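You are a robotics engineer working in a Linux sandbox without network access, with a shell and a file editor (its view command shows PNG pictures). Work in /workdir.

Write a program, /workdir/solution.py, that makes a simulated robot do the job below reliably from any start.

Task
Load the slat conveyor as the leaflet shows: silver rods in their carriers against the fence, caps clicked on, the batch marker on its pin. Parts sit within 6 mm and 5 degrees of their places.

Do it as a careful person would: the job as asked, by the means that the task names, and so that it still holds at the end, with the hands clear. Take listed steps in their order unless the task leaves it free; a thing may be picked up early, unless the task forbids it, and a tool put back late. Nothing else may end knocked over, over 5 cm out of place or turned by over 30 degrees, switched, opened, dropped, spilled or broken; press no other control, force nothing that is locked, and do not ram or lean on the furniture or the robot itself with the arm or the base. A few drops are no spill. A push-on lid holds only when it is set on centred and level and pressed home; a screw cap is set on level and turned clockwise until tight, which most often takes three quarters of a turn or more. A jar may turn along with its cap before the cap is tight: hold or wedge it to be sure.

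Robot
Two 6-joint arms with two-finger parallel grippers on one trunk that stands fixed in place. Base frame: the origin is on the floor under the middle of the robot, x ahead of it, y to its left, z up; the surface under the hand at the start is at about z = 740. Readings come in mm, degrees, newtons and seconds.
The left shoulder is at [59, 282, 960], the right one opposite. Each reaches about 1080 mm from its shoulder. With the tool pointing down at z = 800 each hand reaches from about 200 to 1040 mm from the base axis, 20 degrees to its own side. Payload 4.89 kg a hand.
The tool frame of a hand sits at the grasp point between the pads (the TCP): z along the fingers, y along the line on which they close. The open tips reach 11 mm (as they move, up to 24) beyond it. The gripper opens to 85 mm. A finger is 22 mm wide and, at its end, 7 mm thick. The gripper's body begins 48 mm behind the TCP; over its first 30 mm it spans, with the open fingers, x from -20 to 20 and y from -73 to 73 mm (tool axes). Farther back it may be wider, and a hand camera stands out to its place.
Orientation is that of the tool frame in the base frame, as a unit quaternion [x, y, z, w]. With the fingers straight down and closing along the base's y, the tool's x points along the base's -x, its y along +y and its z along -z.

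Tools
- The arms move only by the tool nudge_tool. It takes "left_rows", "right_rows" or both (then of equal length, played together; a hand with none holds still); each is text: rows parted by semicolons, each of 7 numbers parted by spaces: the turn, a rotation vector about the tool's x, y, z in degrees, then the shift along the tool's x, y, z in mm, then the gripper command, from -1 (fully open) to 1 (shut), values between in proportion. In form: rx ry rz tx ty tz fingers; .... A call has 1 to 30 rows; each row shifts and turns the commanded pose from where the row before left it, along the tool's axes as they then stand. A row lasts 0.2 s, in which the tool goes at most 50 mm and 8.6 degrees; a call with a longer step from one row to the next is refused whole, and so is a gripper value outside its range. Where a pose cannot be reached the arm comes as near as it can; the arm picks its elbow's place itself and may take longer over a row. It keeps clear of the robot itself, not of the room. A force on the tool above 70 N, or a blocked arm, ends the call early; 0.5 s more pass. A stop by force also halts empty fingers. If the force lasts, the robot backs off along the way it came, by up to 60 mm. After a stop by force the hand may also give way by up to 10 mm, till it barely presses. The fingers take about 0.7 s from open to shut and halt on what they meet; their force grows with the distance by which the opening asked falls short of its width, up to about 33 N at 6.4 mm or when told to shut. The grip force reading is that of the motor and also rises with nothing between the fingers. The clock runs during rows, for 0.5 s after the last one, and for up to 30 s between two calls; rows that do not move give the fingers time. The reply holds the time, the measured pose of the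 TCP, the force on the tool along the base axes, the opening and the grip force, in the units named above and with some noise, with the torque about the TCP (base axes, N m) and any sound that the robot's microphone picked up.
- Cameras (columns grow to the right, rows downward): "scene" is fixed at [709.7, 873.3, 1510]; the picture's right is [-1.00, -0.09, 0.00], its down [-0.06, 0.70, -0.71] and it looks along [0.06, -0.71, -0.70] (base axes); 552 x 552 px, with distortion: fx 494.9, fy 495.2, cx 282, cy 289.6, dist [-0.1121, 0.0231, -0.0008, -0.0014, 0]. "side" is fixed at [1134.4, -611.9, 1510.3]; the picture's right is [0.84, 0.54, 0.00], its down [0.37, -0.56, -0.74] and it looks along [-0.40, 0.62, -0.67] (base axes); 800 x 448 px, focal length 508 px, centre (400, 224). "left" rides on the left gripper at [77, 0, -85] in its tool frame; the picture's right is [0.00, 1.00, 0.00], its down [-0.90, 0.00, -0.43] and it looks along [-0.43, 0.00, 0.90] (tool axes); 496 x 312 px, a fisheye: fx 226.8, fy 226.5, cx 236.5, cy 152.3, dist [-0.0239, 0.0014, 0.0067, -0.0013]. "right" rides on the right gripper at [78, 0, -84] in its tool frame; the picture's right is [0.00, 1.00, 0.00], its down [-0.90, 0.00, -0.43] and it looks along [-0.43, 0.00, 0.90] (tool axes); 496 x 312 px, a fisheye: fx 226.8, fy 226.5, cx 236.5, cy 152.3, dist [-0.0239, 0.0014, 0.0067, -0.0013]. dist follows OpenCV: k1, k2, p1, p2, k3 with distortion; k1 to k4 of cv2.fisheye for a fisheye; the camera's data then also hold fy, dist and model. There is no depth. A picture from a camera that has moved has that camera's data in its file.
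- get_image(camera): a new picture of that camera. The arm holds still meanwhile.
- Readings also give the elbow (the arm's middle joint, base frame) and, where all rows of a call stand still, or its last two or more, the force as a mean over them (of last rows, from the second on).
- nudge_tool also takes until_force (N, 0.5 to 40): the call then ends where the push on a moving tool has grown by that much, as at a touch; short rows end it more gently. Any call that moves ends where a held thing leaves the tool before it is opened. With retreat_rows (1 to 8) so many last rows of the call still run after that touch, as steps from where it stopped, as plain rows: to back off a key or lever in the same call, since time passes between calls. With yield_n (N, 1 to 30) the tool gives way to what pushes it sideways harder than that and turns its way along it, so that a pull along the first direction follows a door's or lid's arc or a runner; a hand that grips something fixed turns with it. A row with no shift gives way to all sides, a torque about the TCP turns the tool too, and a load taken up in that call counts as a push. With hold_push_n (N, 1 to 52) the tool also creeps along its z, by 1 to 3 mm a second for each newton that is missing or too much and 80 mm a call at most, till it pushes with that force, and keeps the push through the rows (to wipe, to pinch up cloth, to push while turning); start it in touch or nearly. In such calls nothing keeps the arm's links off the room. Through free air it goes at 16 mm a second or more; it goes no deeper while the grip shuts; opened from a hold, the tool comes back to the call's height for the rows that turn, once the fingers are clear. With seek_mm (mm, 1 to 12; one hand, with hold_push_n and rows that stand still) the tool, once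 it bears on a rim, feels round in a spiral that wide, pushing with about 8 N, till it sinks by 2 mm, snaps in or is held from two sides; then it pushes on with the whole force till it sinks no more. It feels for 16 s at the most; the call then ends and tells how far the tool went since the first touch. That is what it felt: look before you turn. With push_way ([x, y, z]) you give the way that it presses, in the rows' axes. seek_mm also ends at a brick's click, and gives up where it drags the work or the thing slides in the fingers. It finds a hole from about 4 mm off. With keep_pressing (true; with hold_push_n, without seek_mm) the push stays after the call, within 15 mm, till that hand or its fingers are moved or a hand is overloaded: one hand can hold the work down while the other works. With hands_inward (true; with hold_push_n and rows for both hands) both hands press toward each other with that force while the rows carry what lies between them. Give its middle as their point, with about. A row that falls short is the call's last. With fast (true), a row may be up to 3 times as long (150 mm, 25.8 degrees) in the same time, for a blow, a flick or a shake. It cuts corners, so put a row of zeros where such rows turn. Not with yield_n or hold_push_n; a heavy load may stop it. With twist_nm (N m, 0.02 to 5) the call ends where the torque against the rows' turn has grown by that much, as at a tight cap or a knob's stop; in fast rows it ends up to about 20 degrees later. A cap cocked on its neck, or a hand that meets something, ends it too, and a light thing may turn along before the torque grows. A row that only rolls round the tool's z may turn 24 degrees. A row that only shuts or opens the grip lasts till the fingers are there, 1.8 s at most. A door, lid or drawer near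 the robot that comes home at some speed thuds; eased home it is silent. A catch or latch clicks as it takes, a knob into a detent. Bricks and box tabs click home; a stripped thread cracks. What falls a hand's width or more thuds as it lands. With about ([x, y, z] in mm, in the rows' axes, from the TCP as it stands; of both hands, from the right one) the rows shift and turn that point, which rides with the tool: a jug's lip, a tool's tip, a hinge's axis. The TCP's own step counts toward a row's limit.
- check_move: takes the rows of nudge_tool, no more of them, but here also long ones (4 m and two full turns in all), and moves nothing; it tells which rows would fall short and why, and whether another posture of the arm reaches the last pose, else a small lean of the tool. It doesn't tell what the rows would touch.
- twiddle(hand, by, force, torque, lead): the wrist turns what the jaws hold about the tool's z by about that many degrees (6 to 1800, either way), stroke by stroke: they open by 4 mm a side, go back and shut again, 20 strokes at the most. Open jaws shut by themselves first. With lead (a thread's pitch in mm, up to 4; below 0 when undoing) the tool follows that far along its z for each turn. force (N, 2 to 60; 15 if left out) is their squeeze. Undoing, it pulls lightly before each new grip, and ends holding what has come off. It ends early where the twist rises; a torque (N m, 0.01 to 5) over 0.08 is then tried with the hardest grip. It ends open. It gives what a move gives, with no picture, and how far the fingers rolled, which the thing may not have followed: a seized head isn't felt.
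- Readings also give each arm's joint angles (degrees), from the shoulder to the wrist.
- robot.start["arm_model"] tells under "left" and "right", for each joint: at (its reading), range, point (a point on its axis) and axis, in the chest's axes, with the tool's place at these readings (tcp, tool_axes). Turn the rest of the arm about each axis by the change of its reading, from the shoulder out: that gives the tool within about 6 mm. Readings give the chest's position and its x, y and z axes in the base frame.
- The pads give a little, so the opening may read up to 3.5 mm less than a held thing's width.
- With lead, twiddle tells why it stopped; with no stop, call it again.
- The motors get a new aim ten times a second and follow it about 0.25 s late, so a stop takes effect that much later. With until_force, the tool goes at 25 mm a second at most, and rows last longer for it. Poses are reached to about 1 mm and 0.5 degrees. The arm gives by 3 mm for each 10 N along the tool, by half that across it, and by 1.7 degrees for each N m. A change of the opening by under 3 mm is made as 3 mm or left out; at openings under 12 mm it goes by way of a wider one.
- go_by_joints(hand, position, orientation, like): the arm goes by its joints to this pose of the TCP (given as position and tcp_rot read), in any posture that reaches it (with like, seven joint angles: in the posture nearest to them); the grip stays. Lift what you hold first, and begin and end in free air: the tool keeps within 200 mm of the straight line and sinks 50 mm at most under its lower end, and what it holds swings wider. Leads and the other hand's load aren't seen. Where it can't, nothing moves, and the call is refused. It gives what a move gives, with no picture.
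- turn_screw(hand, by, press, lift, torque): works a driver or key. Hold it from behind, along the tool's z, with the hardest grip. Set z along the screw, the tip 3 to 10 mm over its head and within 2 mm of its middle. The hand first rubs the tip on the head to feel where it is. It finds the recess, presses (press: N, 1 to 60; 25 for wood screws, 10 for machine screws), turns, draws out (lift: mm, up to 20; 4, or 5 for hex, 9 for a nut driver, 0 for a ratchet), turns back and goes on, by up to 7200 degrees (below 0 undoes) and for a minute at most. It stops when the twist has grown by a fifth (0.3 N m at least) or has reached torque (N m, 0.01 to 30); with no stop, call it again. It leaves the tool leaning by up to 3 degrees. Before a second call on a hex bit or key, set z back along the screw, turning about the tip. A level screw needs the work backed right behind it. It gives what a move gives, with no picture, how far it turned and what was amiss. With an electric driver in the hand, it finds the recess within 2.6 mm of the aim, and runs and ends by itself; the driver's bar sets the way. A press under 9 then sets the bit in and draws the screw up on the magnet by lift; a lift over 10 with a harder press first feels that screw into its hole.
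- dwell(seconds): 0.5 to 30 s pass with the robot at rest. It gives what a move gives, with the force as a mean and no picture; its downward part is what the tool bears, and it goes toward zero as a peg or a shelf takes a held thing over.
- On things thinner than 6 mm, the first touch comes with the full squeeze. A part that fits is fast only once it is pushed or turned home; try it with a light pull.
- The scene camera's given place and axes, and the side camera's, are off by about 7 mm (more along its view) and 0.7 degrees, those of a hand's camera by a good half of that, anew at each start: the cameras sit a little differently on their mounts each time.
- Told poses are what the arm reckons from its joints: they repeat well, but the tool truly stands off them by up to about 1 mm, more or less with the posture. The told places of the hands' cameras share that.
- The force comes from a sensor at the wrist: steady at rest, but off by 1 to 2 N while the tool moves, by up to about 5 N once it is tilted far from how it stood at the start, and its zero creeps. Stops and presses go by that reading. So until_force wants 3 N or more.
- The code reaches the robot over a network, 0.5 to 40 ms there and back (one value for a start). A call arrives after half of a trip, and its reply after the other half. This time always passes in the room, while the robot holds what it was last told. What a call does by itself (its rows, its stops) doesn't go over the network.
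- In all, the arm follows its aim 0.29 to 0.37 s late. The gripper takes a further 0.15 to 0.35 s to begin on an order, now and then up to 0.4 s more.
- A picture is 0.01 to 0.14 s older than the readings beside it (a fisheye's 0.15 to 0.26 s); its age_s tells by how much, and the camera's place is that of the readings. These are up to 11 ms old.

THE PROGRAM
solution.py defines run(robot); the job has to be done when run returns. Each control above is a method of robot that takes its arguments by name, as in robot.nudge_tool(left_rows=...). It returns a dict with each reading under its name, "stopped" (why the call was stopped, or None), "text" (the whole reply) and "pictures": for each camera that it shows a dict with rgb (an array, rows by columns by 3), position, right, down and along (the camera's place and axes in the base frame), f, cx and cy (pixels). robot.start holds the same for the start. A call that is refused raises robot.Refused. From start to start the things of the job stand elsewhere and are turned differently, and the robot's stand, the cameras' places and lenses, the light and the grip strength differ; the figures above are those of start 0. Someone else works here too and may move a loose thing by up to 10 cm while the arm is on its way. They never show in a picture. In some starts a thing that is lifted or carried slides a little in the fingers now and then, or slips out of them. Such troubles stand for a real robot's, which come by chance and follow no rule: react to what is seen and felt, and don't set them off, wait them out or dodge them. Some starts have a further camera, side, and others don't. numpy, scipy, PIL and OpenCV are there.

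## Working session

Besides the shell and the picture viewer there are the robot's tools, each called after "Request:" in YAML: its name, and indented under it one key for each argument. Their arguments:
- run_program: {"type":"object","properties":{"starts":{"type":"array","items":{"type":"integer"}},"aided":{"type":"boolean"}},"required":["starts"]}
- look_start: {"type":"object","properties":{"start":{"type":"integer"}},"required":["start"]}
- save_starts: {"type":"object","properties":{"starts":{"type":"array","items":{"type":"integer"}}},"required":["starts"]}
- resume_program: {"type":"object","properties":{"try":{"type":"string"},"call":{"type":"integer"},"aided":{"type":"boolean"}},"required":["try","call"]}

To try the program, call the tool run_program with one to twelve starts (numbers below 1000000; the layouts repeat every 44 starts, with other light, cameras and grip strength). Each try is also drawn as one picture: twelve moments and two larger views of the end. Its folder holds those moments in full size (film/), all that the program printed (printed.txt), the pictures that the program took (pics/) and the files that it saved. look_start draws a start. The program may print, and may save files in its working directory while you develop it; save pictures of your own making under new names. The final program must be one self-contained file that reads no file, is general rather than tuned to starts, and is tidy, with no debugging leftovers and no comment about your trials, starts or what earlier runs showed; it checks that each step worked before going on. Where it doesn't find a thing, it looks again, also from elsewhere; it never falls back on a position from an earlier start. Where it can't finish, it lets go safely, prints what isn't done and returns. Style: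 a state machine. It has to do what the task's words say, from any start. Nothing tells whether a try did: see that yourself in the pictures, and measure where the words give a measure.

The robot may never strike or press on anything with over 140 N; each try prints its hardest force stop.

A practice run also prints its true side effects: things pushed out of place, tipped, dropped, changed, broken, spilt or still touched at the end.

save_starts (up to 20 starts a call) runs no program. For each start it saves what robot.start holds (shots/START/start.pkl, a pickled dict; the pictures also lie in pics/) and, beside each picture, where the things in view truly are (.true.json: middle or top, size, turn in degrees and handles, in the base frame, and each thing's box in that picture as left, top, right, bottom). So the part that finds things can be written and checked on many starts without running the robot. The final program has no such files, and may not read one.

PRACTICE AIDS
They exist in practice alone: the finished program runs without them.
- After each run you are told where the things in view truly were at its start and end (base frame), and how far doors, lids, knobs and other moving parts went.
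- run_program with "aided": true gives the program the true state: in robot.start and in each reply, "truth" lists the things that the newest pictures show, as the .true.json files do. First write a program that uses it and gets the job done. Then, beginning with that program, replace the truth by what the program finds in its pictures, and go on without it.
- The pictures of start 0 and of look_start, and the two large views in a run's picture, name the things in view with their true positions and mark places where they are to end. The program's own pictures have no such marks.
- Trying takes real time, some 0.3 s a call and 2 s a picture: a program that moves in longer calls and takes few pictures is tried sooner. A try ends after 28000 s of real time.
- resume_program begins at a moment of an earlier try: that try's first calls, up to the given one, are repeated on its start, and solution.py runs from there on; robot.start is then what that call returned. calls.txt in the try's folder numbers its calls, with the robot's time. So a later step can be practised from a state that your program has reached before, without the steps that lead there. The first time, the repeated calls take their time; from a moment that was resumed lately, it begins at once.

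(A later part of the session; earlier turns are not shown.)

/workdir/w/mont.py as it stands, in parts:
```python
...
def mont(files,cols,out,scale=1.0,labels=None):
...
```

```bash
cd /workdir; cat w/src/s5_parts.py; cat w/dev_log.py
```

```text
# ---------------------------------------------------------------- seeing the parts

def silveriness(camera):
    """About 100 on bare metal and 0 on the table, which is greener than the rods and never as bright."""
    rgb = camera.rgb.astype(np.float32) + 4.0
    tint, light = np.log((0.7 * rgb[..., 0] + 0.3 * rgb[..., 2]) / rgb[..., 1]), np.log(rgb.mean(2))
    pixels = grid(np.arange(2, rgb.shape[1], 4), np.arange(2, rgb.shape[0], 4))
    spots = camera.on_level(pixels, 0.0)
    table = (sample(camera.usable, pixels) > 0.99) & ~over_conveyor(camera.position, spots) & (spots[:, 0] < 120)
    table &= ((spots[:, :2] > TABLE_AREA[0] + 30) & (spots[:, :2] < TABLE_AREA[1] - 30)).all(1)
    if table.sum() < 200:
        return np.zeros_like(tint)
    pixels = pixels[table]
    tints, lights = sample(tint, pixels), sample(light, pixels)
    u, v = ((pixel_grid(camera) - camera.centre) / camera.focal).transpose(2, 0, 1)
    terms = np.stack([1 + 0 * u, u, v, u * u + v * v], -1).astype(np.float32)
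    basis, plain = sample(terms, pixels), np.abs(tints - np.percentile(tints, 35)) < 0.04
    for _ in range(3):
        used = basis[plain]
        weights = np.linalg.solve(used.T @ used + np.diag([1e-3, 5, 5, 5]), used.T @ tints[plain])
        plain = np.abs(tints - basis @ weights) < 0.025
    glare = np.clip((light - np.percentile(lights[plain], 90) - 0.05) / 0.2, 0, 1)
    return 100 * np.clip(np.maximum((tint - terms @ weights) / 0.085, glare), -0.4, 1.25).astype(np.float32)


def likeness(camera, part):
    """The picture as one number a pixel: about 100 on a part like this one, whatever its shading."""
    key = "like " + part.colour
    if key not in camera.channels:
        camera.channels[key] = (silveriness(camera) if part.kind == "rod" else
                                150 * channel(camera, part.colour) / (camera.rgb.max(2).astype(np.float32) + 25.0))
    if part.colour == "yellow" and part.upright:
        burnt_out = np.clip(camera.rgb[..., :2].min(2).astype(np.float32) - 225.0, 0.0, 25.0)
        return np.maximum(camera.channels[key], np.where(burnt_out > 0, 3.0 * burnt_out, -100.0))
    return camera.channels[key]


def outline(part, eye):
    """Points on the part's silhouette, with their tangents and the way into the part."""
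    profile = part.profile
    runs = np.diff(profile, axis=0)
    normals = unit(runs[:, ::-1] * (-1, 1))
    offset = eye - part.centre
    along, toward = offset @ part.axis, offset - (offset @ part.axis) * part.axis
    away, toward = np.linalg.norm(toward), unit(toward + 1e-6 * part.radial(np.array(0.0)))
    aside = np.cross(part.axis, toward)
    points, tangents, inward = [], [], []
    for (station, radius), run, normal in zip(profile, runs, normals):
        cosine = (radius - normal[0] * (along - station) / max(normal[1], 1e-6)) / max(away, 1e-6)
        if run[0] > 0 and abs(cosine) < 1:
            shares = np.linspace(3.0, run[0] - 3.0, int(run[0] / 4) + 1)[:, None] / run[0]
            for side in (-1, 1):
                radial = cosine * toward + side * np.sqrt(1 - cosine ** 2) * aside
                points.append((station + shares * run[0]) * part.axis + (radius + shares * run[1]) * radial)
                tangents.append(0 * shares + unit(run[0] * part.axis + run[1] * radial))
                inward.append(0 * shares - radial)
    angles = np.radians(np.arange(0, 360, 10))[:, None]
    ring = np.cos(angles) * toward + np.sin(angles) * aside
    for (station, radius), first, second in zip(profile[1:-1], normals, normals[1:]):
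        if part.kind != "rod" or abs(station) == part.half:
            rim = station * part.axis + radius * ring
            faces = [normal[0] * part.axis + normal[1] * ring for normal in (first, second)]
            edge = np.prod([((offset - rim) * face).sum(1) for face in faces], axis=0) < 0
            points.append(rim[edge])
            tangents.append(np.cross(part.axis, ring[edge]))
            inward.append(-(faces[0] + faces[1])[edge])
    return part.centre + np.vstack(points), np.vstack(tangents), np.vstack(inward)


def over_table(camera, points, world):
    """Whether the lines of sight through the points go on to the table, missing the leaflet."""
    spots = camera.on_level(camera.project(points), 0.0)
    inside = ((spots[:, :2] > TABLE_AREA[0]) & (spots[:, :2] < TABLE_AREA[1])).all(1)
    return inside & ~world.behind_leaflet(camera.position, spots)


def clear_outline(part, camera, world):
    """The outline without what is hidden, or lies before a thing of much the same look."""
    points, tangents, inward = outline(part, camera.position)
    keep = sample(camera.usable, camera.project(points)) > 0.99
    if part.kind == "rod":
        keep &= over_table(camera, points, world)
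    if keep.any():
        near = [other for other in world.parts if np.linalg.norm(other.centre - part.centre) < 260]
        material, early = material_seen(camera.position, (points - 2.5 * unit(inward))[keep], near)
        keep[keep] = (material == NOTHING) | ((early < -1.0) & (part.kind != "rod") & (material != WHEEL)
                                              & ((material != RAIL) | (part.colour != "yellow")))
    return points[keep], tangents[keep], inward[keep]


def magnification(camera, part):
    return camera.focal[0] / np.linalg.norm(part.centre - camera.position)


@dataclass
class Fit:
    """A part as fitted, with the share of its outline that was found and the number of points on that outline."""
    part: Part
    quality: float = 0.0
    count: int = 0


def fit_part(part, cameras, world, shifts, turns, windows=(6.0, 3.0, 2.0), growth=0.5):
    """Moves a part until its outline matches the pictures. Shifts and turns are its freedoms, by their spreads."""
    shifts, turns = np.reshape(shifts, (-1, 3)), np.reshape(turns, (-1, 3))

    def placed(values):
        rotation = turn(values[len(shifts):-1] @ turns)
        return replace(part, centre=part.centre + values[:len(shifts)] @ shifts, axis=rotation @ part.axis), rotation

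    def errors(values):
        moved, rotation = placed(values)
        return np.concatenate([misfit(camera, moved.centre + (local + values[-1] * growth * outward) @ rotation.T,
                                      pixels, normals) for camera, local, outward, pixels, normals in matches])

    values = np.zeros(len(shifts) + len(turns) + 1)
    for window in windows:
        (moved, rotation), matches, count = placed(values), [], 0
        for camera in cameras:
            points, tangents, inward = clear_outline(moved, camera, world)
            if len(points) >= 8:
                outward = -unit(inward)
                pixels, normals = edge_normals(camera, points + values[-1] * growth * outward, tangents, inward)
                pixels, found = locate_edges(camera, likeness(camera, part), pixels, normals,
                                             max(window * magnification(camera, moved), 1.5), least=7.0)
                matches.append((camera, (points - moved.centre)[found] @ rotation, outward[found] @ rotation,
                                pixels[found], normals[found]))
                count += len(points)
        if sum(len(match[1]) for match in matches) < 8:
            return Fit(part, count=count)
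        values = least_squares(lambda v: np.r_[soften(errors(v), max(window / 3, 0.7)), v], values, max_nfev=10).x
    tolerance = np.concatenate([np.full(len(local), max(1.1, 0.9 * magnification(camera, moved)))
                                for camera, local, *_ in matches])
    return Fit(placed(values)[0], (np.abs(errors(values)) < tolerance).sum() / count, count)


def seeing(cameras, part, most=4):
    """The nearest cameras that have the part, or one of its ends, in view."""
    chosen = {}
    for station in (-70, 0, 70) if part.kind == "rod" else (0,):
        point = part.centre + station * part.axis
        able = [camera for camera in cameras if sample(camera.usable, camera.project(point[None]))[0] > 0.5]
        able.sort(key=lambda camera: np.linalg.norm(camera.position - point))
        chosen.update({id(camera): camera for camera in able[:most]})
    return list(chosen.values())


def fit_resting(part, cameras, world, windows=(6.0, 3.0, 2.0), growth=0.5):
    """Fits a part that lies or stands at a known height."""
    turns = [] if part.upright else [Z * min(20.0, 300.0 / part.half)]
    return fit_part(part, cameras, world, [5.0 * X, 5.0 * Y], turns, windows, growth)


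def neck_sign(rod, side, camera, world):
    """Above 0 if the rod's look narrows at this end, below 0 if it stays the same, None if the end is hidden."""
    end, inward = rod.centre + side * rod.half * rod.axis, -side * rod.axis
    aside = unit(np.cross(rod.axis, camera.position - end))
    offsets = np.linspace(-1, 1, 41)[:, None] * (rod.radius + 2.5)
    section = offsets * aside + np.sqrt(np.maximum(rod.radius ** 2 - offsets ** 2, 0)) * np.cross(aside, rod.axis)
    strips = np.array([end + (depth + np.linspace(0, 7, 6))[:, None, None] * inward + scale * section
                       for depth, scale in ((NECK_LENGTH + 4.5, 1), (6, 1), (6, 1 - NECK_STEP / rod.radius))])
    pixels = camera.project(strips)
    if sample(camera.usable, pixels).min() < 0.99 or \
            material_seen(camera.position, strips[:2, 0, 8::12].reshape(-1, 3), world.parts)[1].max() > 0:
        return None
    signs = []
    for image in (channel(camera, "light"), likeness(camera, rod)):
        shank, *tips = sample(image, pixels).mean(1)
        basis, tips = np.stack([np.ones(len(shank)), shank, np.gradient(shank)], 1), np.transpose(tips)
        same, slim = ((tips - basis @ np.linalg.lstsq(basis, tips, rcond=None)[0]) ** 2).mean(0) + 10.0
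        signs.append(np.log(same / slim))
    return np.mean(signs)


def mouth_sign(cap, side, camera, world):
    """Above 0 if this end of the cap is flat, below 0 if it has a bright rim round a dark wall, None if hidden."""
    face = cap.centre + side * cap.half * cap.axis
    rings = face + np.linspace(0.6, 0.95, 8)[:, None, None] * cap.radius * cap.radial(np.arange(24) * np.pi / 12)
    pixels = camera.project(rings)
    if side * unit(camera.position - face) @ cap.axis < 0.4 or sample(camera.usable, pixels).min() < 0.99 or \
            material_seen(camera.position, rings[-1, ::4], world.parts)[1].max() > 0:
        return None
    light = np.log(sample(camera.rgb, pixels).max(-1) + 10.0)
    return np.clip((0.11 - np.median(light[5:].max(0) - light[:4].min(0))) / 0.08, -1.5, 1.0)


def weighed(part, evidence):
    """The part with more evidence for its axis, turned round if the sum is against it."""
    evidence += part.evidence
    return replace(part, axis=part.axis * (1 if evidence >= 0 else -1), evidence=abs(evidence))


def oriented(part, cameras, world):
    """The part with what these pictures tell of its back end: a rod's neck, or a cap's closed face."""
    judge, evidence = {"rod": neck_sign, "cap": mouth_sign}.get(part.kind), 0.0
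    for side in (-1, 1) if judge else ():
        signs = [(judge(part, side, camera, world), magnification(camera, part) ** 4) for camera in cameras]
        signs = np.reshape([pair for pair in signs if pair[0] is not None], (-1, 2))
        evidence -= side * signs[:, 0] @ signs[:, 1] / (signs[:, 1].sum() + 0.1)
    return weighed(part, evidence)


def rod_candidates(model, cameras, world, cell=3.0):
    """Middles and axes of long silver streaks on the table, best first."""
    xs, ys = (np.arange(low, high, cell) for low, high in TABLE_AREA.T)
    spots = grid(xs, ys, [12.0])
    total, weight = np.zeros(len(spots)), np.zeros(len(spots))
    for camera in cameras:
        pixels = camera.project(spots)
        trust = (sample(camera.usable, pixels) > 0.99) & ~over_conveyor(camera.position, spots)
        trust &= ~world.behind_leaflet(camera.position, spots)
        trust = trust * (300.0 / np.linalg.norm(spots - camera.position, axis=1)) ** 4
        total += trust * np.clip(sample(likeness(camera, model), pixels) / 100, 0, 1)
        weight += trust
    silver = np.where(weight > 0.05, total / (weight + 1e-9), 0.4).reshape(len(xs), len(ys)).astype(np.float32)
    offsets = grid(np.arange(-36, 37), np.arange(-36, 37)) * cell
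    angles, scores = np.arange(0.0, 180.0, 3.0), []
    for angle in angles:
        along, across = np.abs(offsets @ level(angle)[:2]), np.abs(offsets @ level(angle + 90)[:2])
        core = (along < 88) & (across < 8)
        flanks = (along < 88) & (across > 17) & (across < 26)
        tips = (along > 94) & (along < 105) & (across < 8)
        kernel = (core / core.sum() - 0.8 * flanks / flanks.sum() - 0.2 * tips / tips.sum()).reshape(73, 73)
        scores.append(cv2.filter2D(silver, -1, kernel.astype(np.float32), borderType=cv2.BORDER_REPLICATE))
    best, way = np.max(scores, 0).ravel(), angles[np.argmax(scores, 0).ravel()]
    found = []
    while best.max() > 0.3 and len(found) < 12:
        at = best.argmax()
        found.append(Part("rod", 25, spots[at], level(way[at])))
        best[found[-1].distance(spots) < 8.0] = 0.0
    return found


def showing(part, cameras, world):
    """How much of the part's own look the pictures have where it should be, from 0 to 1, or None if it is hidden."""
    core, values = part.centre + np.linspace(-0.8, 0.8, 17)[:, None] * part.half * part.axis, []
    for camera in seeing(cameras, part):
        toward = np.cross(np.cross(part.axis, camera.position - part.centre), part.axis)
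        points = core + (part.radius - 2.0) * unit(toward)
        pixels, (material, early) = camera.project(points), material_seen(camera.position, points, world.parts)
        clear = (material == NOTHING) & over_table(camera, points, world) if part.kind == "rod" else early < 4.0
        values += list(sample(likeness(camera, part), pixels)[clear & (sample(camera.usable, pixels) > 0.99)] > 40)
    return np.mean(values) if len(values) > 2 else None


def overlaps(part, others):
    core = part.centre + np.linspace(-0.8, 0.8, 9)[:, None] * part.half * part.axis
    return any(other.distance(core).min() < 0.4 * part.radius for other in others)


def best_apart(fits, models, world):
    """The best fits that overlap nothing, one at most for each of the models."""
    models, parts = list(models), []
    for fit in sorted(fits, key=lambda fit: -fit.quality):
        model = next((model for model in models if model.like(fit.part)), None)
        if model and not overlaps(fit.part, world.parts + parts):
            models.remove(model)
            parts.append(fit.part)
            parts[-1].dbg = (fit.quality, fit.count)  #DEV
    return parts


def find_rods(models, cameras, world):
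    """The rods that lie on the table."""
    fits = []
    for rough in rod_candidates(models[0], cameras, world):
        views = seeing(cameras, rough, 3)
        rough = fit_resting(rough, views, world, (8.0, 4.0), growth=4.0).part
        sized = [fit_resting(replace(rough, size=size, centre=np.r_[rough.centre[:2], size / 2]), views, world,
                             (4.0, 3.5), growth=0.05) for size in CAP_COLOURS]
        rod = oriented(max(sized, key=lambda fit: fit.quality).part, views, world)
        fits.append(fit_resting(rod, views, world, (3.0, 2.0)))
    return best_apart([fit for fit in fits if fit.quality > 0.42 and fit.count > 140], models, world)


def colour_candidates(part, cameras, world):
    """Places at which several pictures agree on a patch of the part's colour."""
    rest = min(part.half, part.radius)
    spots, trust = [], []
    for camera in cameras:
        mask = colour_mask(camera, part.colour) * camera.usable
        _, _, stats, middles = cv2.connectedComponentsWithStats(mask.astype(np.uint8))
        for area, middle in zip(stats[1:, cv2.CC_STAT_AREA], middles[1:]):
            for height in {rest, part.half, BELT_TOP + rest} if area > 25 else ():
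                spot = camera.on_level(middle, height)
                full = 4 * part.radius * part.half * (camera.focal[0] / np.linalg.norm(spot - camera.position)) ** 2
                on_table = (spot[:2] > TABLE_AREA[0] - 15).all() and (spot[:2] < TABLE_AREA[1]).all()
                on_belt = abs(spot[0]) < 50 and abs(spot[1]) < WHEEL_Y + 10
                if 0.2 < area / full < 2.6 and on_table and on_belt == (height > BELT_TOP):
                    spots.append(spot)
                    trust.append(np.linalg.norm(spot - camera.position) ** -4.0 * min(area / full, 1.0) ** 2)
    if not spots:
        return []
    spots, votes = np.array(spots), 0.0
    for camera in cameras:
        pixels, mask = camera.project(spots), (likeness(camera, replace(part, axis=-Z)) > 35).astype(np.float32)
        open_view = (sample(camera.usable, pixels) > 0.99) & (material_seen(camera.position, spots, world.parts)[1] < 5)
        votes = votes + open_view * (2 * sample(cv2.GaussianBlur(mask, (0, 0), 2.0), pixels) - 1)
    found = []
    votes[World(world.leaflet).distance(spots) < -10.0] = 0.0
    votes[conveyor_distances(spots).min(0) < 2.0] = 0.0
    while votes.max() > 0.5:
        near = np.linalg.norm(spots - spots[votes.argmax()], axis=1) < 1.5 * part.radius
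        found.append(np.average(spots, 0, near * np.array(trust)))
        votes[near] = 0.0
    return found


def find_coloured(models, cameras, world):
    """The caps of one colour, or the marker, standing or lying."""
    model, fits = models[0], []
    for spot in colour_candidates(model, cameras, world):
        floor = 0.0 if spot[2] < BELT_TOP else BELT_TOP
        standing = replace(model, centre=np.r_[spot[:2], floor + model.half], axis=-Z)
        views = seeing(cameras, standing)
        tries = [fit_resting(standing, views, world)]
        if tries[0].quality < 0.8:
            tries += [fit_resting(replace(model, centre=np.r_[spot[:2], floor + model.radius], axis=level(angle)),
                                  views, world) for angle in range(0, 180 if model.kind == "cap" else 360, 30)]
        fit = max(tries, key=lambda fit: fit.quality + 0.1 * fit.part.upright)
        fits.append(replace(fit, part=oriented(replace(fit.part, evidence=0.6 * fit.part.upright), views, world)))
    return best_apart([fit for fit in fits if fit.quality > 0.45 and fit.count > 30], models, world)


def find_loose(models, cameras, world):
    """Those of the wanted parts that lie about."""
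    found = []
    for colour in dict.fromkeys(model.colour for model in models):
        alike = [model for model in models if model.colour == colour]
        found += (find_rods if colour == "silver" else find_coloured)(alike, cameras, world.plus(*found))
    return found


# ================= development wrapper (not part of the final file)
import pickle as _pickle, time as _time, traceback as _tb
np.set_printoptions(precision=1, suppress=True, linewidth=250)
_L = _JOB = _STATE = None
INJECT, INJECT_MOST = dict(cap=0.0, rod=0.0, marker=0.0), 4
_print = print


def _fmt(x):
    if isinstance(x, Part): return '%s@%s^%s' % (x.name, x.centre, np.round(x.axis, 2).tolist())
    if isinstance(x, Fit): return 'fit(%s q%.2f n%d)' % (_fmt(x.part), x.quality, x.count)
    if isinstance(x, Drop): return 'drop(%s y%.0f %s)' % (_fmt(x.goal), x.yaw, x.final)
    if isinstance(x, float): return '%.2f' % x
    if isinstance(x, list): return '[' + ', '.join(map(_fmt, x)) + ']'
    return str(x)


def _plain(x):
    if isinstance(x, Part): return ('part', x.kind, x.size, x.centre.copy(), x.axis.copy(), x.evidence)
    if isinstance(x, Fit): return ('fit', _plain(x.part), x.quality, x.count)
    if isinstance(x, Drop): return ('drop', _plain(x.goal), x.yaw, x.final)
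    if isinstance(x, list): return [_plain(v) for v in x]
    return x


def DEV(name, *a):
    global _STATE
    if name == 'state': _STATE = a[0]
    if _L:
        _L._t.write('%d t%.0f %s %s\n' % (_L.n, _L.t, name, ' '.join(map(_fmt, a)))); _L._t.flush()
        _pickle.dump(('note', name, [_plain(v) for v in a]), _L._f)


def print(*a):
    DEV('PRINT', *a); _print('[%d]' % (_L.n if _L else 0), *[str(v)[:150] for v in a])


class _Logged:
    def __init__(s, robot):
        s._r = robot; s.start = robot.start; s.Refused = robot.Refused
        s._f = open('log.pkl', 'wb'); s._t = open('dev.txt', 'w'); s.n = 0; s.t = 0; s.drops = 0
        s.rng = np.random.default_rng(int(robot.start["pictures"].get("left", {"rgb": np.zeros(1)})["rgb"].sum()))
        _pickle.dump(('start', {}, dict(robot.start)), s._f)

    def __getattr__(s, name):
        def call(**kw):
            key = next((k for k in kw if k.endswith('_rows')), None)
            held = _JOB and _JOB.held
            if key and held and _STATE in ('GRASP', 'CARRY') and s.drops < INJECT_MOST and kw[key].count(';') > 6 and s.rng.random() < INJECT[held.kind]:
                rows = [r.split() for r in kw[key].split(';')]; k = s.rng.integers(3, len(rows) - 2); s.drops += 1
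                rows = rows[:k + 4]
                for r in rows[k:]: r[6] = '%.3f' % (1 - 2 * (2 * held.radius + 8) / 85)
                DEV('INJECT', held.name, k)
                plain(**{key: '; '.join(map(' '.join, rows))})
                r = dict(plain(**{key: '0 0 0 0 0 0 1'})); r['stopped'] = 'injected drop'
                return r
            return plain(**kw)

        def plain(**kw):
            r = getattr(s._r, name)(**kw); s.n += 1; s.t = r.get('time', s.t)
            _pickle.dump((name, kw, dict(r)), s._f); s._f.flush()
            if r.get('stopped') and 'as much as was asked' not in r['stopped']: DEV('STOP', r['stopped'])
            if r.get('heard'): DEV('heard', r['heard'])
            return r
        return call


def run(robot):
    global _L, _JOB
    _L = _Logged(robot)
    if robot.start['time'] > 5:
        _L.start = dict(robot.start, pictures=robot.get_image(camera='scene')['pictures'])
    job = _JOB = Job(_L)
    if robot.start['time'] > 5:
        job.tries = dict.fromkeys(job.homes, 1); job.clicked = set(job.homes[8:]); job.troubles = 1
    try:
        job.run()
    except Exception:
        DEV('CRASH', _tb.format_exc()); _print(_tb.format_exc()[-700:])
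    DEV('end', [a.mount for a in job.arms], job.frame.place)
    _L._f.flush()
```

```bash
cd /workdir; cat w/src/s2_arm.py; sed -n 140,167p w/src/s1_basics.py; ls runs/026_start33/pics | head -70 | tr '\n' ' '; cat w/ld.py; cat w/mont.py
```

```text
# ---------------------------------------------------------------- the arms

class Trouble(Exception):
    """A step did not work out, so the scene has to be looked at again."""


class Reach:
    """Closed-form kinematics of one arm, enough to tell which poses it can take."""

    def __init__(self, start, name):
        model = start["arm_model"][name]
        chest = np.array(start["chest axes"], float).T
        points = np.array(model["point"], float) @ chest.T + start["chest position"]
        tcp = chest @ model["tcp"] + start["chest position"]
        across, tool = unit(chest @ model["axis"][1]), unit(chest @ model["axis"][6])
        self.base = points[0]
        self.length = sum(np.linalg.norm(np.cross(points[a] - points[b], across)) for a, b in ((3, 1), (4, 3)))
        self.offset = (points[6] - points[0]) @ across
        self.wrist = np.linalg.norm(np.cross(points[6] - points[5], tool))
        self.hand = abs((points[5] - tcp) @ tool)
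        self.roll_limit = model["range"][6][1]

    def solve(self, frame, poses):
        """Spare reach, spare roll and the centres of the wrist's housings for each pose."""
        poses = np.atleast_2d(poses)
        position, axes = frame.to_base(poses[:, :3], tool_axes(poses))
        closing, pointing = axes[..., 1], axes[..., 2]
        wrist = position - self.hand * pointing
        out = wrist - self.base
        span = np.maximum(np.hypot(out[:, 0], out[:, 1]), abs(self.offset) + 1)
        bearing = np.arctan2(out[:, 1], out[:, 0]) - np.arcsin(self.offset / span)
        across = np.stack([-np.sin(bearing), np.cos(bearing), 0 * bearing], -1)
        link = unit(np.cross(pointing, across))
        knuckle = wrist - self.wrist * link
        forearm = knuckle - self.offset * across
        stretch = np.linalg.norm(forearm - self.base, axis=1)
        roll = np.degrees(np.arctan2(-(link * closing).sum(1), (np.cross(link, pointing) * closing).sum(1)))
        rough = poses[:, 3] + frame.place[3] - np.degrees(bearing)
        roll = rough + wrap(roll - rough)
        spare = np.minimum(self.length - stretch, stretch - 250.0)
        spare = np.where(np.abs((pointing * across).sum(1)) < 0.93, spare, -1.0)
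        housings = (np.stack([wrist, knuckle, forearm], 1) - frame.origin) @ frame.axes
        return spare, self.roll_limit - np.abs(roll), housings

    def allows(self, frame, poses):
        spare, roll, _ = self.solve(frame, poses)
        return bool(spare.min() > 10.0 and roll.min() > 4.0)


class Arm:
    """Moves one hand through poses in the conveyor's frame and takes its pictures."""

    def __init__(self, robot, name, frame):
        self.robot, self.name, self.frame = robot, name, frame
        self.side = 1.0 if name == "left" else -1.0
        self.reach = Reach(robot.start, name)
        self.reading = robot.start
        self.opening = FULL_OPENING
        self.mount = np.zeros(6)
        self.sounds = []
        self.pose = np.zeros(5)
        self._adopt_reading()

    @property
    def width(self):
        return self.reading[self.name + "_width"]

    @property
    def force(self):
        return np.array(self.reading[self.name + "_force"], float) @ self.frame.axes

    def measured(self):
        position = np.array(self.reading[self.name + "_position"], float)
        return self.frame.from_base(position, Rotation.from_quat(self.reading[self.name + "_tcp_rot"]).as_matrix())

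    def reaches(self, poses):
        return self.reach.allows(self.frame, poses)

    def rebase(self, frame):
        self.aim = frame.from_base(*self.frame.to_base(*self.aim))
        self.frame = frame
        self._name_pose()

    def _adopt_reading(self):
        self.aim = self.measured()
        self._name_pose()

    def _name_pose(self):
        position, axes = self.aim
        yaw = self.pose[3] + wrap(heading(axes[:, 1]) - 90.0 - self.pose[3])
        self.pose = np.r_[position, yaw, np.degrees(np.arctan2(axes[:, 2] @ level(yaw), -axes[2, 2]))]

    def _send(self, rows, **options):
        fingers = 1.0 - 2.0 * self.opening / FULL_OPENING
        text = "; ".join(" ".join(f"{value:.4f}" for value in (*row, fingers)) for row in rows)
        try:
            self.reading = self.robot.nudge_tool(**{self.name + "_rows": text}, **options)
        except self.robot.Refused as refusal:
            self._adopt_reading()
            raise Trouble(f"a move was refused ({refusal})") from None
        if self.reading.get("heard"):
            self.sounds.append(str(self.reading["heard"]))
        return self.reading["stopped"]

    def follow(self, poses, rest=0, **options):
        """Plays one row for each pose, and so many more at rest. Returns why it was stopped, or None."""
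        poses = np.vstack([self.pose, self.pose, poses] + [poses[-1]] * rest)
        for first in range(0, len(poses) - 1, 30):
            part, rows = poses[first:first + 31], []
            for pose in part[1:]:
                (position, axes), self.aim = self.aim, (pose[:3], tool_axes(pose))
                rows.append(np.r_[turn_between(axes, self.aim[1]), (pose[:3] - position) @ axes])
            stopped = self._send(rows, **options)
            position, axes = self.measured()
            self.pose = part[-1]
            if stopped:
                line = through(part, 0.1, 0.2)
                apart = np.linalg.norm(line[:, :3] - position, axis=1)
                self.pose = line[np.argmin(apart + 100 * np.linalg.norm(tool_axes(line) - axes, axis=(1, 2)))]
                self.aim = (self.pose[:3], tool_axes(self.pose))
            astray = np.linalg.norm(position - self.aim[0]), np.linalg.norm(turn_between(axes, self.aim[1]))
            if astray[0] > (4.0 if stopped else 10.0) + np.linalg.norm(self.force) / 2.5 or astray[1] > 3.5:
                self._adopt_reading()
                stopped = stopped or "the arm fell short"
            if stopped:
                return stopped
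        if rest:
            self.aim = self.measured()
        return None

    def move(self, pose, step=25.0, **options):
        return self.follow(between(self.pose, pose, step), **options)

    def shift(self, shift, step=25.0, **options):
        return self.move(shifted(self.pose, shift), step, **options)

    def trim(self, pose, tolerance=0.4):
        """Corrects the aim until the measured pose is the given one."""
        for _ in range(4):
            position, axes = self.measured()
            twist = turn_between(axes, tool_axes(pose))
            if np.linalg.norm(pose[:3] - position) < tolerance and np.linalg.norm(twist) < 0.6:
                break
            twist *= np.linalg.norm(twist) > 0.35
            self._send([np.r_[twist, (pose[:3] - position) @ axes], np.zeros(6)])
        self.pose, self.aim = pose, (pose[:3], tool_axes(pose))

    def grip(self, opening):
        self.opening = opening
        self._send([np.zeros(6)])
        return self.width

    def picture(self):
        """A picture at the place that the robot tells for its camera, in the base frame."""
        return Camera(self.robot.get_image(camera=self.name)["pictures"][self.name])

    def project(self, points):
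        local = (points - self.position) @ self.axes
        off = np.hypot(local[..., 0], local[..., 1]) + 1e-9
        radius = np.arctan2(off, local[..., 2]) if self.fisheye else off / np.maximum(local[..., 2], 1.0)
        scale = radius * self._stretch(radius ** 2) / off
        return local[..., :2] * scale[..., None] * self.focal + self.centre

    def rays(self, pixels):
        plane = (np.asarray(pixels, float) - self.centre) / self.focal
        seen = np.linalg.norm(plane, axis=-1, keepdims=True) + 1e-9
        radius = seen
        for _ in range(8):
            radius = seen / self._stretch(radius ** 2)
        angle = radius if self.fisheye else np.arctan(radius)
        return np.concatenate([plane / seen * np.sin(angle), np.cos(angle)], -1) @ self.axes.T

    def on_level(self, pixels, height):
        rays = self.rays(pixels)
        return self.position + rays * (height - self.position[2]) / np.minimum(rays[..., 2:], -1e-3)


def sample(image, pixels):
    """The image's values at pixels of any array shape; zero outside."""
    flat = np.asarray(pixels, np.float32).reshape(-1, 2)
    padded = np.resize(flat, (len(flat) // 1024 + 1, 1024, 2)) if len(flat) else np.zeros((1, 1, 2), np.float32)
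    values = cv2.remap(image, padded, None, cv2.INTER_LINEAR)
    return values.reshape(-1, *image.shape[2:])[:len(flat)].reshape(pixels.shape[:-1] + image.shape[2:])
000_left.json 000_left.png 000_right.json 000_right.png 000_scene.json 000_scene.png 000_side.json 000_side.png 005_left.json 005_left.png 007_left.json 007_left.png 010_left.json 010_left.png 012_left.json 012_left.png 015_left.json 015_left.png 017_left.json 017_left.png 022_right.json 022_right.png 025_right.json 025_right.png 027_right.json 027_right.png 030_right.json 030_right.png 032_right.json 032_right.png 035_right.json 035_right.png 039_right.json 039_right.png 042_right.json 042_right.png 044_right.json 044_right.png 047_right.json 047_right.png 049_right.json 049_right.png 052_right.json 052_right.png 057_left.json 057_left.png 060_left.json 060_left.png 062_left.json 062_left.png 065_left.json 065_left.png 067_left.json 067_left.png 070_left.json 070_left.png 074_left.json 074_left.png 078_left.json 078_left.png 097_left.json 097_left.png 100_left.json 100_left.png 104_left.json 104_left.png 125_left.json 125_left.png 129_left.json 129_left.png import pickle,numpy as np,sys,glob,time,cv2,os
np.set_printoptions(precision=2,suppress=True,linewidth=200)
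import types
S=types.ModuleType('S');sys.modules['S']=S
exec(compile(''.join(open(f).read() for f in sorted(glob.glob('/workdir/w/src/s*.py'))),'/workdir/w/all.py','exec'),S.__dict__)
open('/workdir/w/all.py','w').write(''.join(open(f).read() for f in sorted(glob.glob('/workdir/w/src/s*.py'))))
S.DEV=lambda *a:None
from S import *
from mont import mont
def load(run):
    out=[];f=open(f'/workdir/runs/{run}/log.pkl','rb')
    while True:
        try: out.append(pickle.load(f))
        except EOFError: return out
def shots_of(L):
    out=[];last=L[0][2]
    for n,kw,r in L:
        if n=='get_image' and kw['camera'] in('left','right'):
            h=kw['camera'];out.append((h,Camera(r['pictures'][h]),np.array(last[h+'_position']),Rotation.from_quat(last[h+'_tcp_rot']).as_matrix(),last[h+'_width'],r.get('truth')))
        elif n!='note' and 'left_position' in r: last=r
    return out
def big(c,k=2): return cv2.resize(c.rgb[:,:,::-1],None,fx=k,fy=k,interpolation=cv2.INTER_CUBIC)
def dots(im,uv,col,k=2,r=1):
    for p in np.reshape(uv,(-1,2)): cv2.circle(im,tuple(int(v) for v in np.round((p+.5)*k-.5)),r,col,-1)
STARTS=[0,1,2,4,6,7,9,10,12,14,15,16]
def true_part(x,f):
    n=x['name'];c=(np.array(x['centre'],float)-f.origin)@f.axes
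    t=np.radians(x['tilt']);up=(level(x['yaw']-90)*np.sin(t)+Z*np.cos(t))@f.axes
    if 'silver' in n: return Part('rod',int(x['size'][0]),c,-up)
    if 'cap' in n: return Part('cap',int(x['size'][0])-2,c,-up)
    if 'marker' in n: return Part('marker',28,c,-up)
def survey(i):
    L=load(f'008_start{i}');place,m,ps,lf=pickle.load(open('/workdir/w/cal.pkl','rb'))[i];f=Frame(place)
    cams=[];T={}
    for (h,c,p,R,w,tr),(cp,ca) in zip(shots_of(L),ps):
        c=c.placed(cp,ca);hide_hand(c,*f.from_base(p,R),w,3);cams.append(c)
        for x in tr: T[x['name'],tuple(x['centre'])]=x
    return f,cams,[p for p in (true_part(x,f) for x in T.values()) if p],lf
class Run:
    def __init__(s,run):
        s.A=load(run);s.L=[x for x in s.A if x[0]!='note'];s.notes=[];n=-1
        for x in s.A:
            if x[0]=='note': s.notes.append((n,x[1],x[2]))
            else: n+=1
        e=[x for x in s.notes if x[1]=='end'][-1][2];s.mounts=dict(zip(('left','right'),e[0]));s.f=Frame(e[1])
        s.leaflet=[x for x in s.notes if x[1]=='stock'][0][2][1]
    def truth(s,n): return [p for p in (true_part(x,s.f) for x in s.L[n][2]['truth']) if p]
    def cam(s,n,reg=None):
        h=s.L[n][1]['camera'];c=Camera(s.L[n][2]['pictures'][h]).nudged(s.mounts[h]).within(s.f)
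        m=n
        while h+'_position' not in s.L[m][2]: m-=1
        r=s.L[m][2];c.hand=s.f.from_base(np.array(r[h+'_position']),Rotation.from_quat(r[h+'_tcp_rot']).as_matrix())
        hide_hand(c,*c.hand,r[h+'_width'],3.0)
        return c if reg is None else register(c,reg)
    def tour(s,n,reg=[]):
        "cameras of the survey that ended at call n"
        a=max(m for m,k,v in s.notes if m<n and k=='state' and v[0]=='SURVEY')
        return [s.cam(m,reg) for m in range(a,n+1) if s.L[m][0]=='get_image' and s.L[m][1]['camera']!='scene']
def unplain(t): return Part(*t[1:])
import sys,cv2,numpy as np,os
def mont(files,cols,out,scale=1.0,labels=None):
    ims=[cv2.imread(f) if isinstance(f,str) else f for f in files]
    ims=[cv2.resize(i,None,fx=scale,fy=scale,interpolation=cv2.INTER_CUBIC if scale>1 else cv2.INTER_AREA) for i in ims]
    h=max(i.shape[0] for i in ims);w=max(i.shape[1] for i in ims)
    rows=(len(ims)+cols-1)//cols
    M=np.zeros((rows*h,cols*w,3),np.uint8)
    for k,i in enumerate(ims):
        r,c=divmod(k,cols);M[r*h:r*h+i.shape[0],c*w:c*w+i.shape[1]]=i
        if labels: cv2.putText(M,str(labels[k]),(c*w+4,r*h+16),0,0.55,(0,255,255),2)
    cv2.imwrite(out,M)
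```

```bash
cd /workdir; grep -n "def find_leaflet" -A45 w/src/s4_conveyor.py; head -c 1500 runs/026_start33/calls.txt; ls shots | head -50 | tr '\n' ' '
```

```text
70:def find_leaflet(cameras):
71-    """The middle of the leaflet's foot, and the heading in which it leans."""
72-    slope = np.array([np.sin(np.radians(LEAFLET_LEAN)), 0.0, np.cos(np.radians(LEAFLET_LEAN))])
73-    half, points, weights = LEAFLET_WIDTH / 2, [], []
74-    for inset, weight in ((6.0, 1.0), (24.0, 1.0), (-6.0, -1.0), (-24.0, -1.0)):
75-        rim = [(side * (half - inset), up) for side in (-1, 1) for up in np.linspace(20, LEAFLET_LENGTH - 20, 7)]
76-        rim += itertools.product(np.linspace(20 - half, half - 20, 8), (inset, LEAFLET_LENGTH - inset))
77-        points += [Y * across + slope * up for across, up in rim]
78-        weights += [weight] * len(rim)
79-    masks = []
80-    for camera in cameras:
81-        paper = cv2.morphologyEx(camera.rgb.min(2), cv2.MORPH_CLOSE, np.ones((15, 15), np.uint8)).astype(np.float32)
82-        paper = np.clip(paper / np.percentile(paper, 96) * 8 - 5.6, -1, 1) * camera.usable
83-        paper[over_conveyor(camera.position, camera.position + 2000 * camera.rays(pixel_grid(camera)))] = 0.0
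84-        masks.append(cv2.GaussianBlur(paper, (0, 0), 2.0))
85-    patterns = [(np.array(points), np.array(weights), masks)]
86-    return best_place(cameras, patterns, ((90, 330), (-260, 261), (-40, 41)), (12, 16, 5))[0]
87-
88-
89-def conveyor_edges():
90-    """Points on the conveyor's sharp edges, their tangents and what each one outlines."""
91-    points, tangents, kinds = [], [], []
92-
93-    def line(kind, first, last, count):
94-        first, last = np.array(first, float), np.array(last, float)
95-        points.extend(first + (np.arange(count)[:, None] + 0.5) / count * (last - first))
96-        tangents.extend([unit(last - first)] * count)
97-        kinds.extend([kind] * count)
98-
99-    def arc(kind, centre, radius, degrees):
100-        for angle in np.radians(degrees):
101-            points.append(np.array(centre) + radius * np.array([0.0, np.sin(angle), np.cos(angle)]))
102-            tangents.append(np.array([0.0, np.cos(angle), -np.sin(angle)]))
103-            kinds.append(kind)
104-
105-    for y in np.arange(-7, 8) * SLAT_PITCH:
106-        line(BELT, (-30, y, BELT_TOP), (28, y, BELT_TOP), 5)
107-    for (size, y), x in itertools.product(zip(SLOT_SIZES, SLOT_Y), np.ravel(CARRIER_PLATES)):
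108-        line(CARRIER, (x, y - 20, BELT_TOP), (x, y + 20, BELT_TOP), 4)
109-        for side in (y - CARRIER_HALF_WIDTH, y + CARRIER_HALF_WIDTH):
110-            line(CARRIER, (x, side, BELT_TOP + 3), (x, side, BELT_TOP + 26), 3)
111-        arc(CARRIER, (x, y, NOTCH_BOTTOM + size / 2 + 1), size / 2 + 1, np.linspace(110, 250, 7))
112-    for x, i, j in itertools.product(WHEEL_FACES, (-1, 1), (-1, 1)):
113-        arc(WHEEL, (i * x, j * WHEEL_Y, WHEEL_Z), WHEEL_RADIUS, np.arange(0, 360, 10))
114-    (x0, y0, z0), (x1, y1, z1) = FENCE
115-    for x, z in itertools.product((x0, x1), (z0, z1)):
1 3.9 s nudge_tool
2 4.8 s nudge_tool
3 8.0 s nudge_tool
4 8.0 s get_image
5 11.6 s nudge_tool
6 11.6 s get_image
7 14.0 s nudge_tool
8 14.0 s get_image
9 17.6 s nudge_tool
10 17.6 s get_image
11 20.5 s nudge_tool
12 20.5 s get_image
13 23.7 s nudge_tool
14 23.7 s get_image
15 27.7 s nudge_tool
16 28.5 s nudge_tool
17 31.8 s nudge_tool
18 31.8 s get_image
19 35.4 s nudge_tool
20 35.4 s get_image
21 37.8 s nudge_tool
22 37.8 s get_image
23 41.4 s nudge_tool
24 41.4 s get_image
25 44.2 s nudge_tool
26 44.2 s get_image
27 47.5 s nudge_tool
28 47.5 s get_image
29 65.9 s nudge_tool
30 70.3 s nudge_tool
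31 70.3 s get_image
32 73.9 s nudge_tool
33 73.9 s get_image
34 77.5 s nudge_tool
35 77.5 s get_image
36 81.2 s nudge_tool
37 81.2 s get_image
38 84.8 s nudge_tool
39 84.8 s get_image
40 87.2 s nudge_tool
41 87.2 s get_image
42 92.8 s nudge_tool
43 93.7 s nudge_tool
44 97.7 s nudge_tool
45 97.7 s get_image
46 101.3 s nudge_tool
47 101.3 s get_image
48 104.9 s nudge_tool
49 104.9 s get_image
50 108.5 s nudge_tool
51 108.6 s get_image
52 112.2 s nudge_tool
53 112.2 s get_image
54 115.0 s nudge_tool
55 115.0 s get_image
56 131.6 s nudge_tool
57 135.6 s nudge_tool
58 135.6 s get_image
59 137.2 s nudge_tool
60 139.6 s nudge_tool
61 139.6 s get_image
62 140.7 s nudge_tool
63 141.7 s nudge_tool
64 143.9 s nudge_tool
65 145.9 s nudge_tool
66 148.3 s nudge_tool
67 151.6 s nudge_tool
68 153.2 s nudge_tool
69 156.1 s nudge_tool
70 157.2 s nudge_tool
71 158.8 s nudge_tool
72 159.8 s nudge_tool
0 1 10 11 12 13 14 15 16 17 18 19 2 3 4 5 6 7 8 9 
```

```bash
cd /workdir/w; python3 -c "
from mont import mont
import glob
fs=[f'/workdir/runs/026_start33/pics/{n:03d}_left.png' for n in (5,7,10,12,15,17,57,60,62,65,67,70)]
mont(fs,3,'m1.png',1.0,[f[-12:] for f in fs])
"; cat /workdir/runs/026_start33/pics/005_left.json; ls /workdir/runs/026_start33/pics | grep png | tail -32 | tr '\n' ' '
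```

```text
{"position": [609.4, 499.2, 1084.4], "right": [0.0018, 1.0, 0.0015], "down": [0.9026, -0.0023, 0.4304], "along": [0.4304, 0.0006, -0.9026], "f": 226.8, "cx": 236.5, "cy": 152.3, "fy": 226.5, "dist": [-0.0239, 0.0014, 0.0067, -0.0013], "model": "fisheye", "age_s": 0.241}385_right.png 388_right.png 395_right.png 408_right.png 412_left.png 415_left.png 423_left.png 435_left.png 439_left.png 441_left.png 443_left.png 445_left.png 447_left.png 449_left.png 453_right.png 455_right.png 457_right.png 459_right.png 461_right.png 463_right.png 467_right.png 469_right.png 471_right.png 473_right.png 475_right.png 477_right.png 481_left.png 483_left.png 485_left.png 487_left.png 490_left.png 492_left.png 
```

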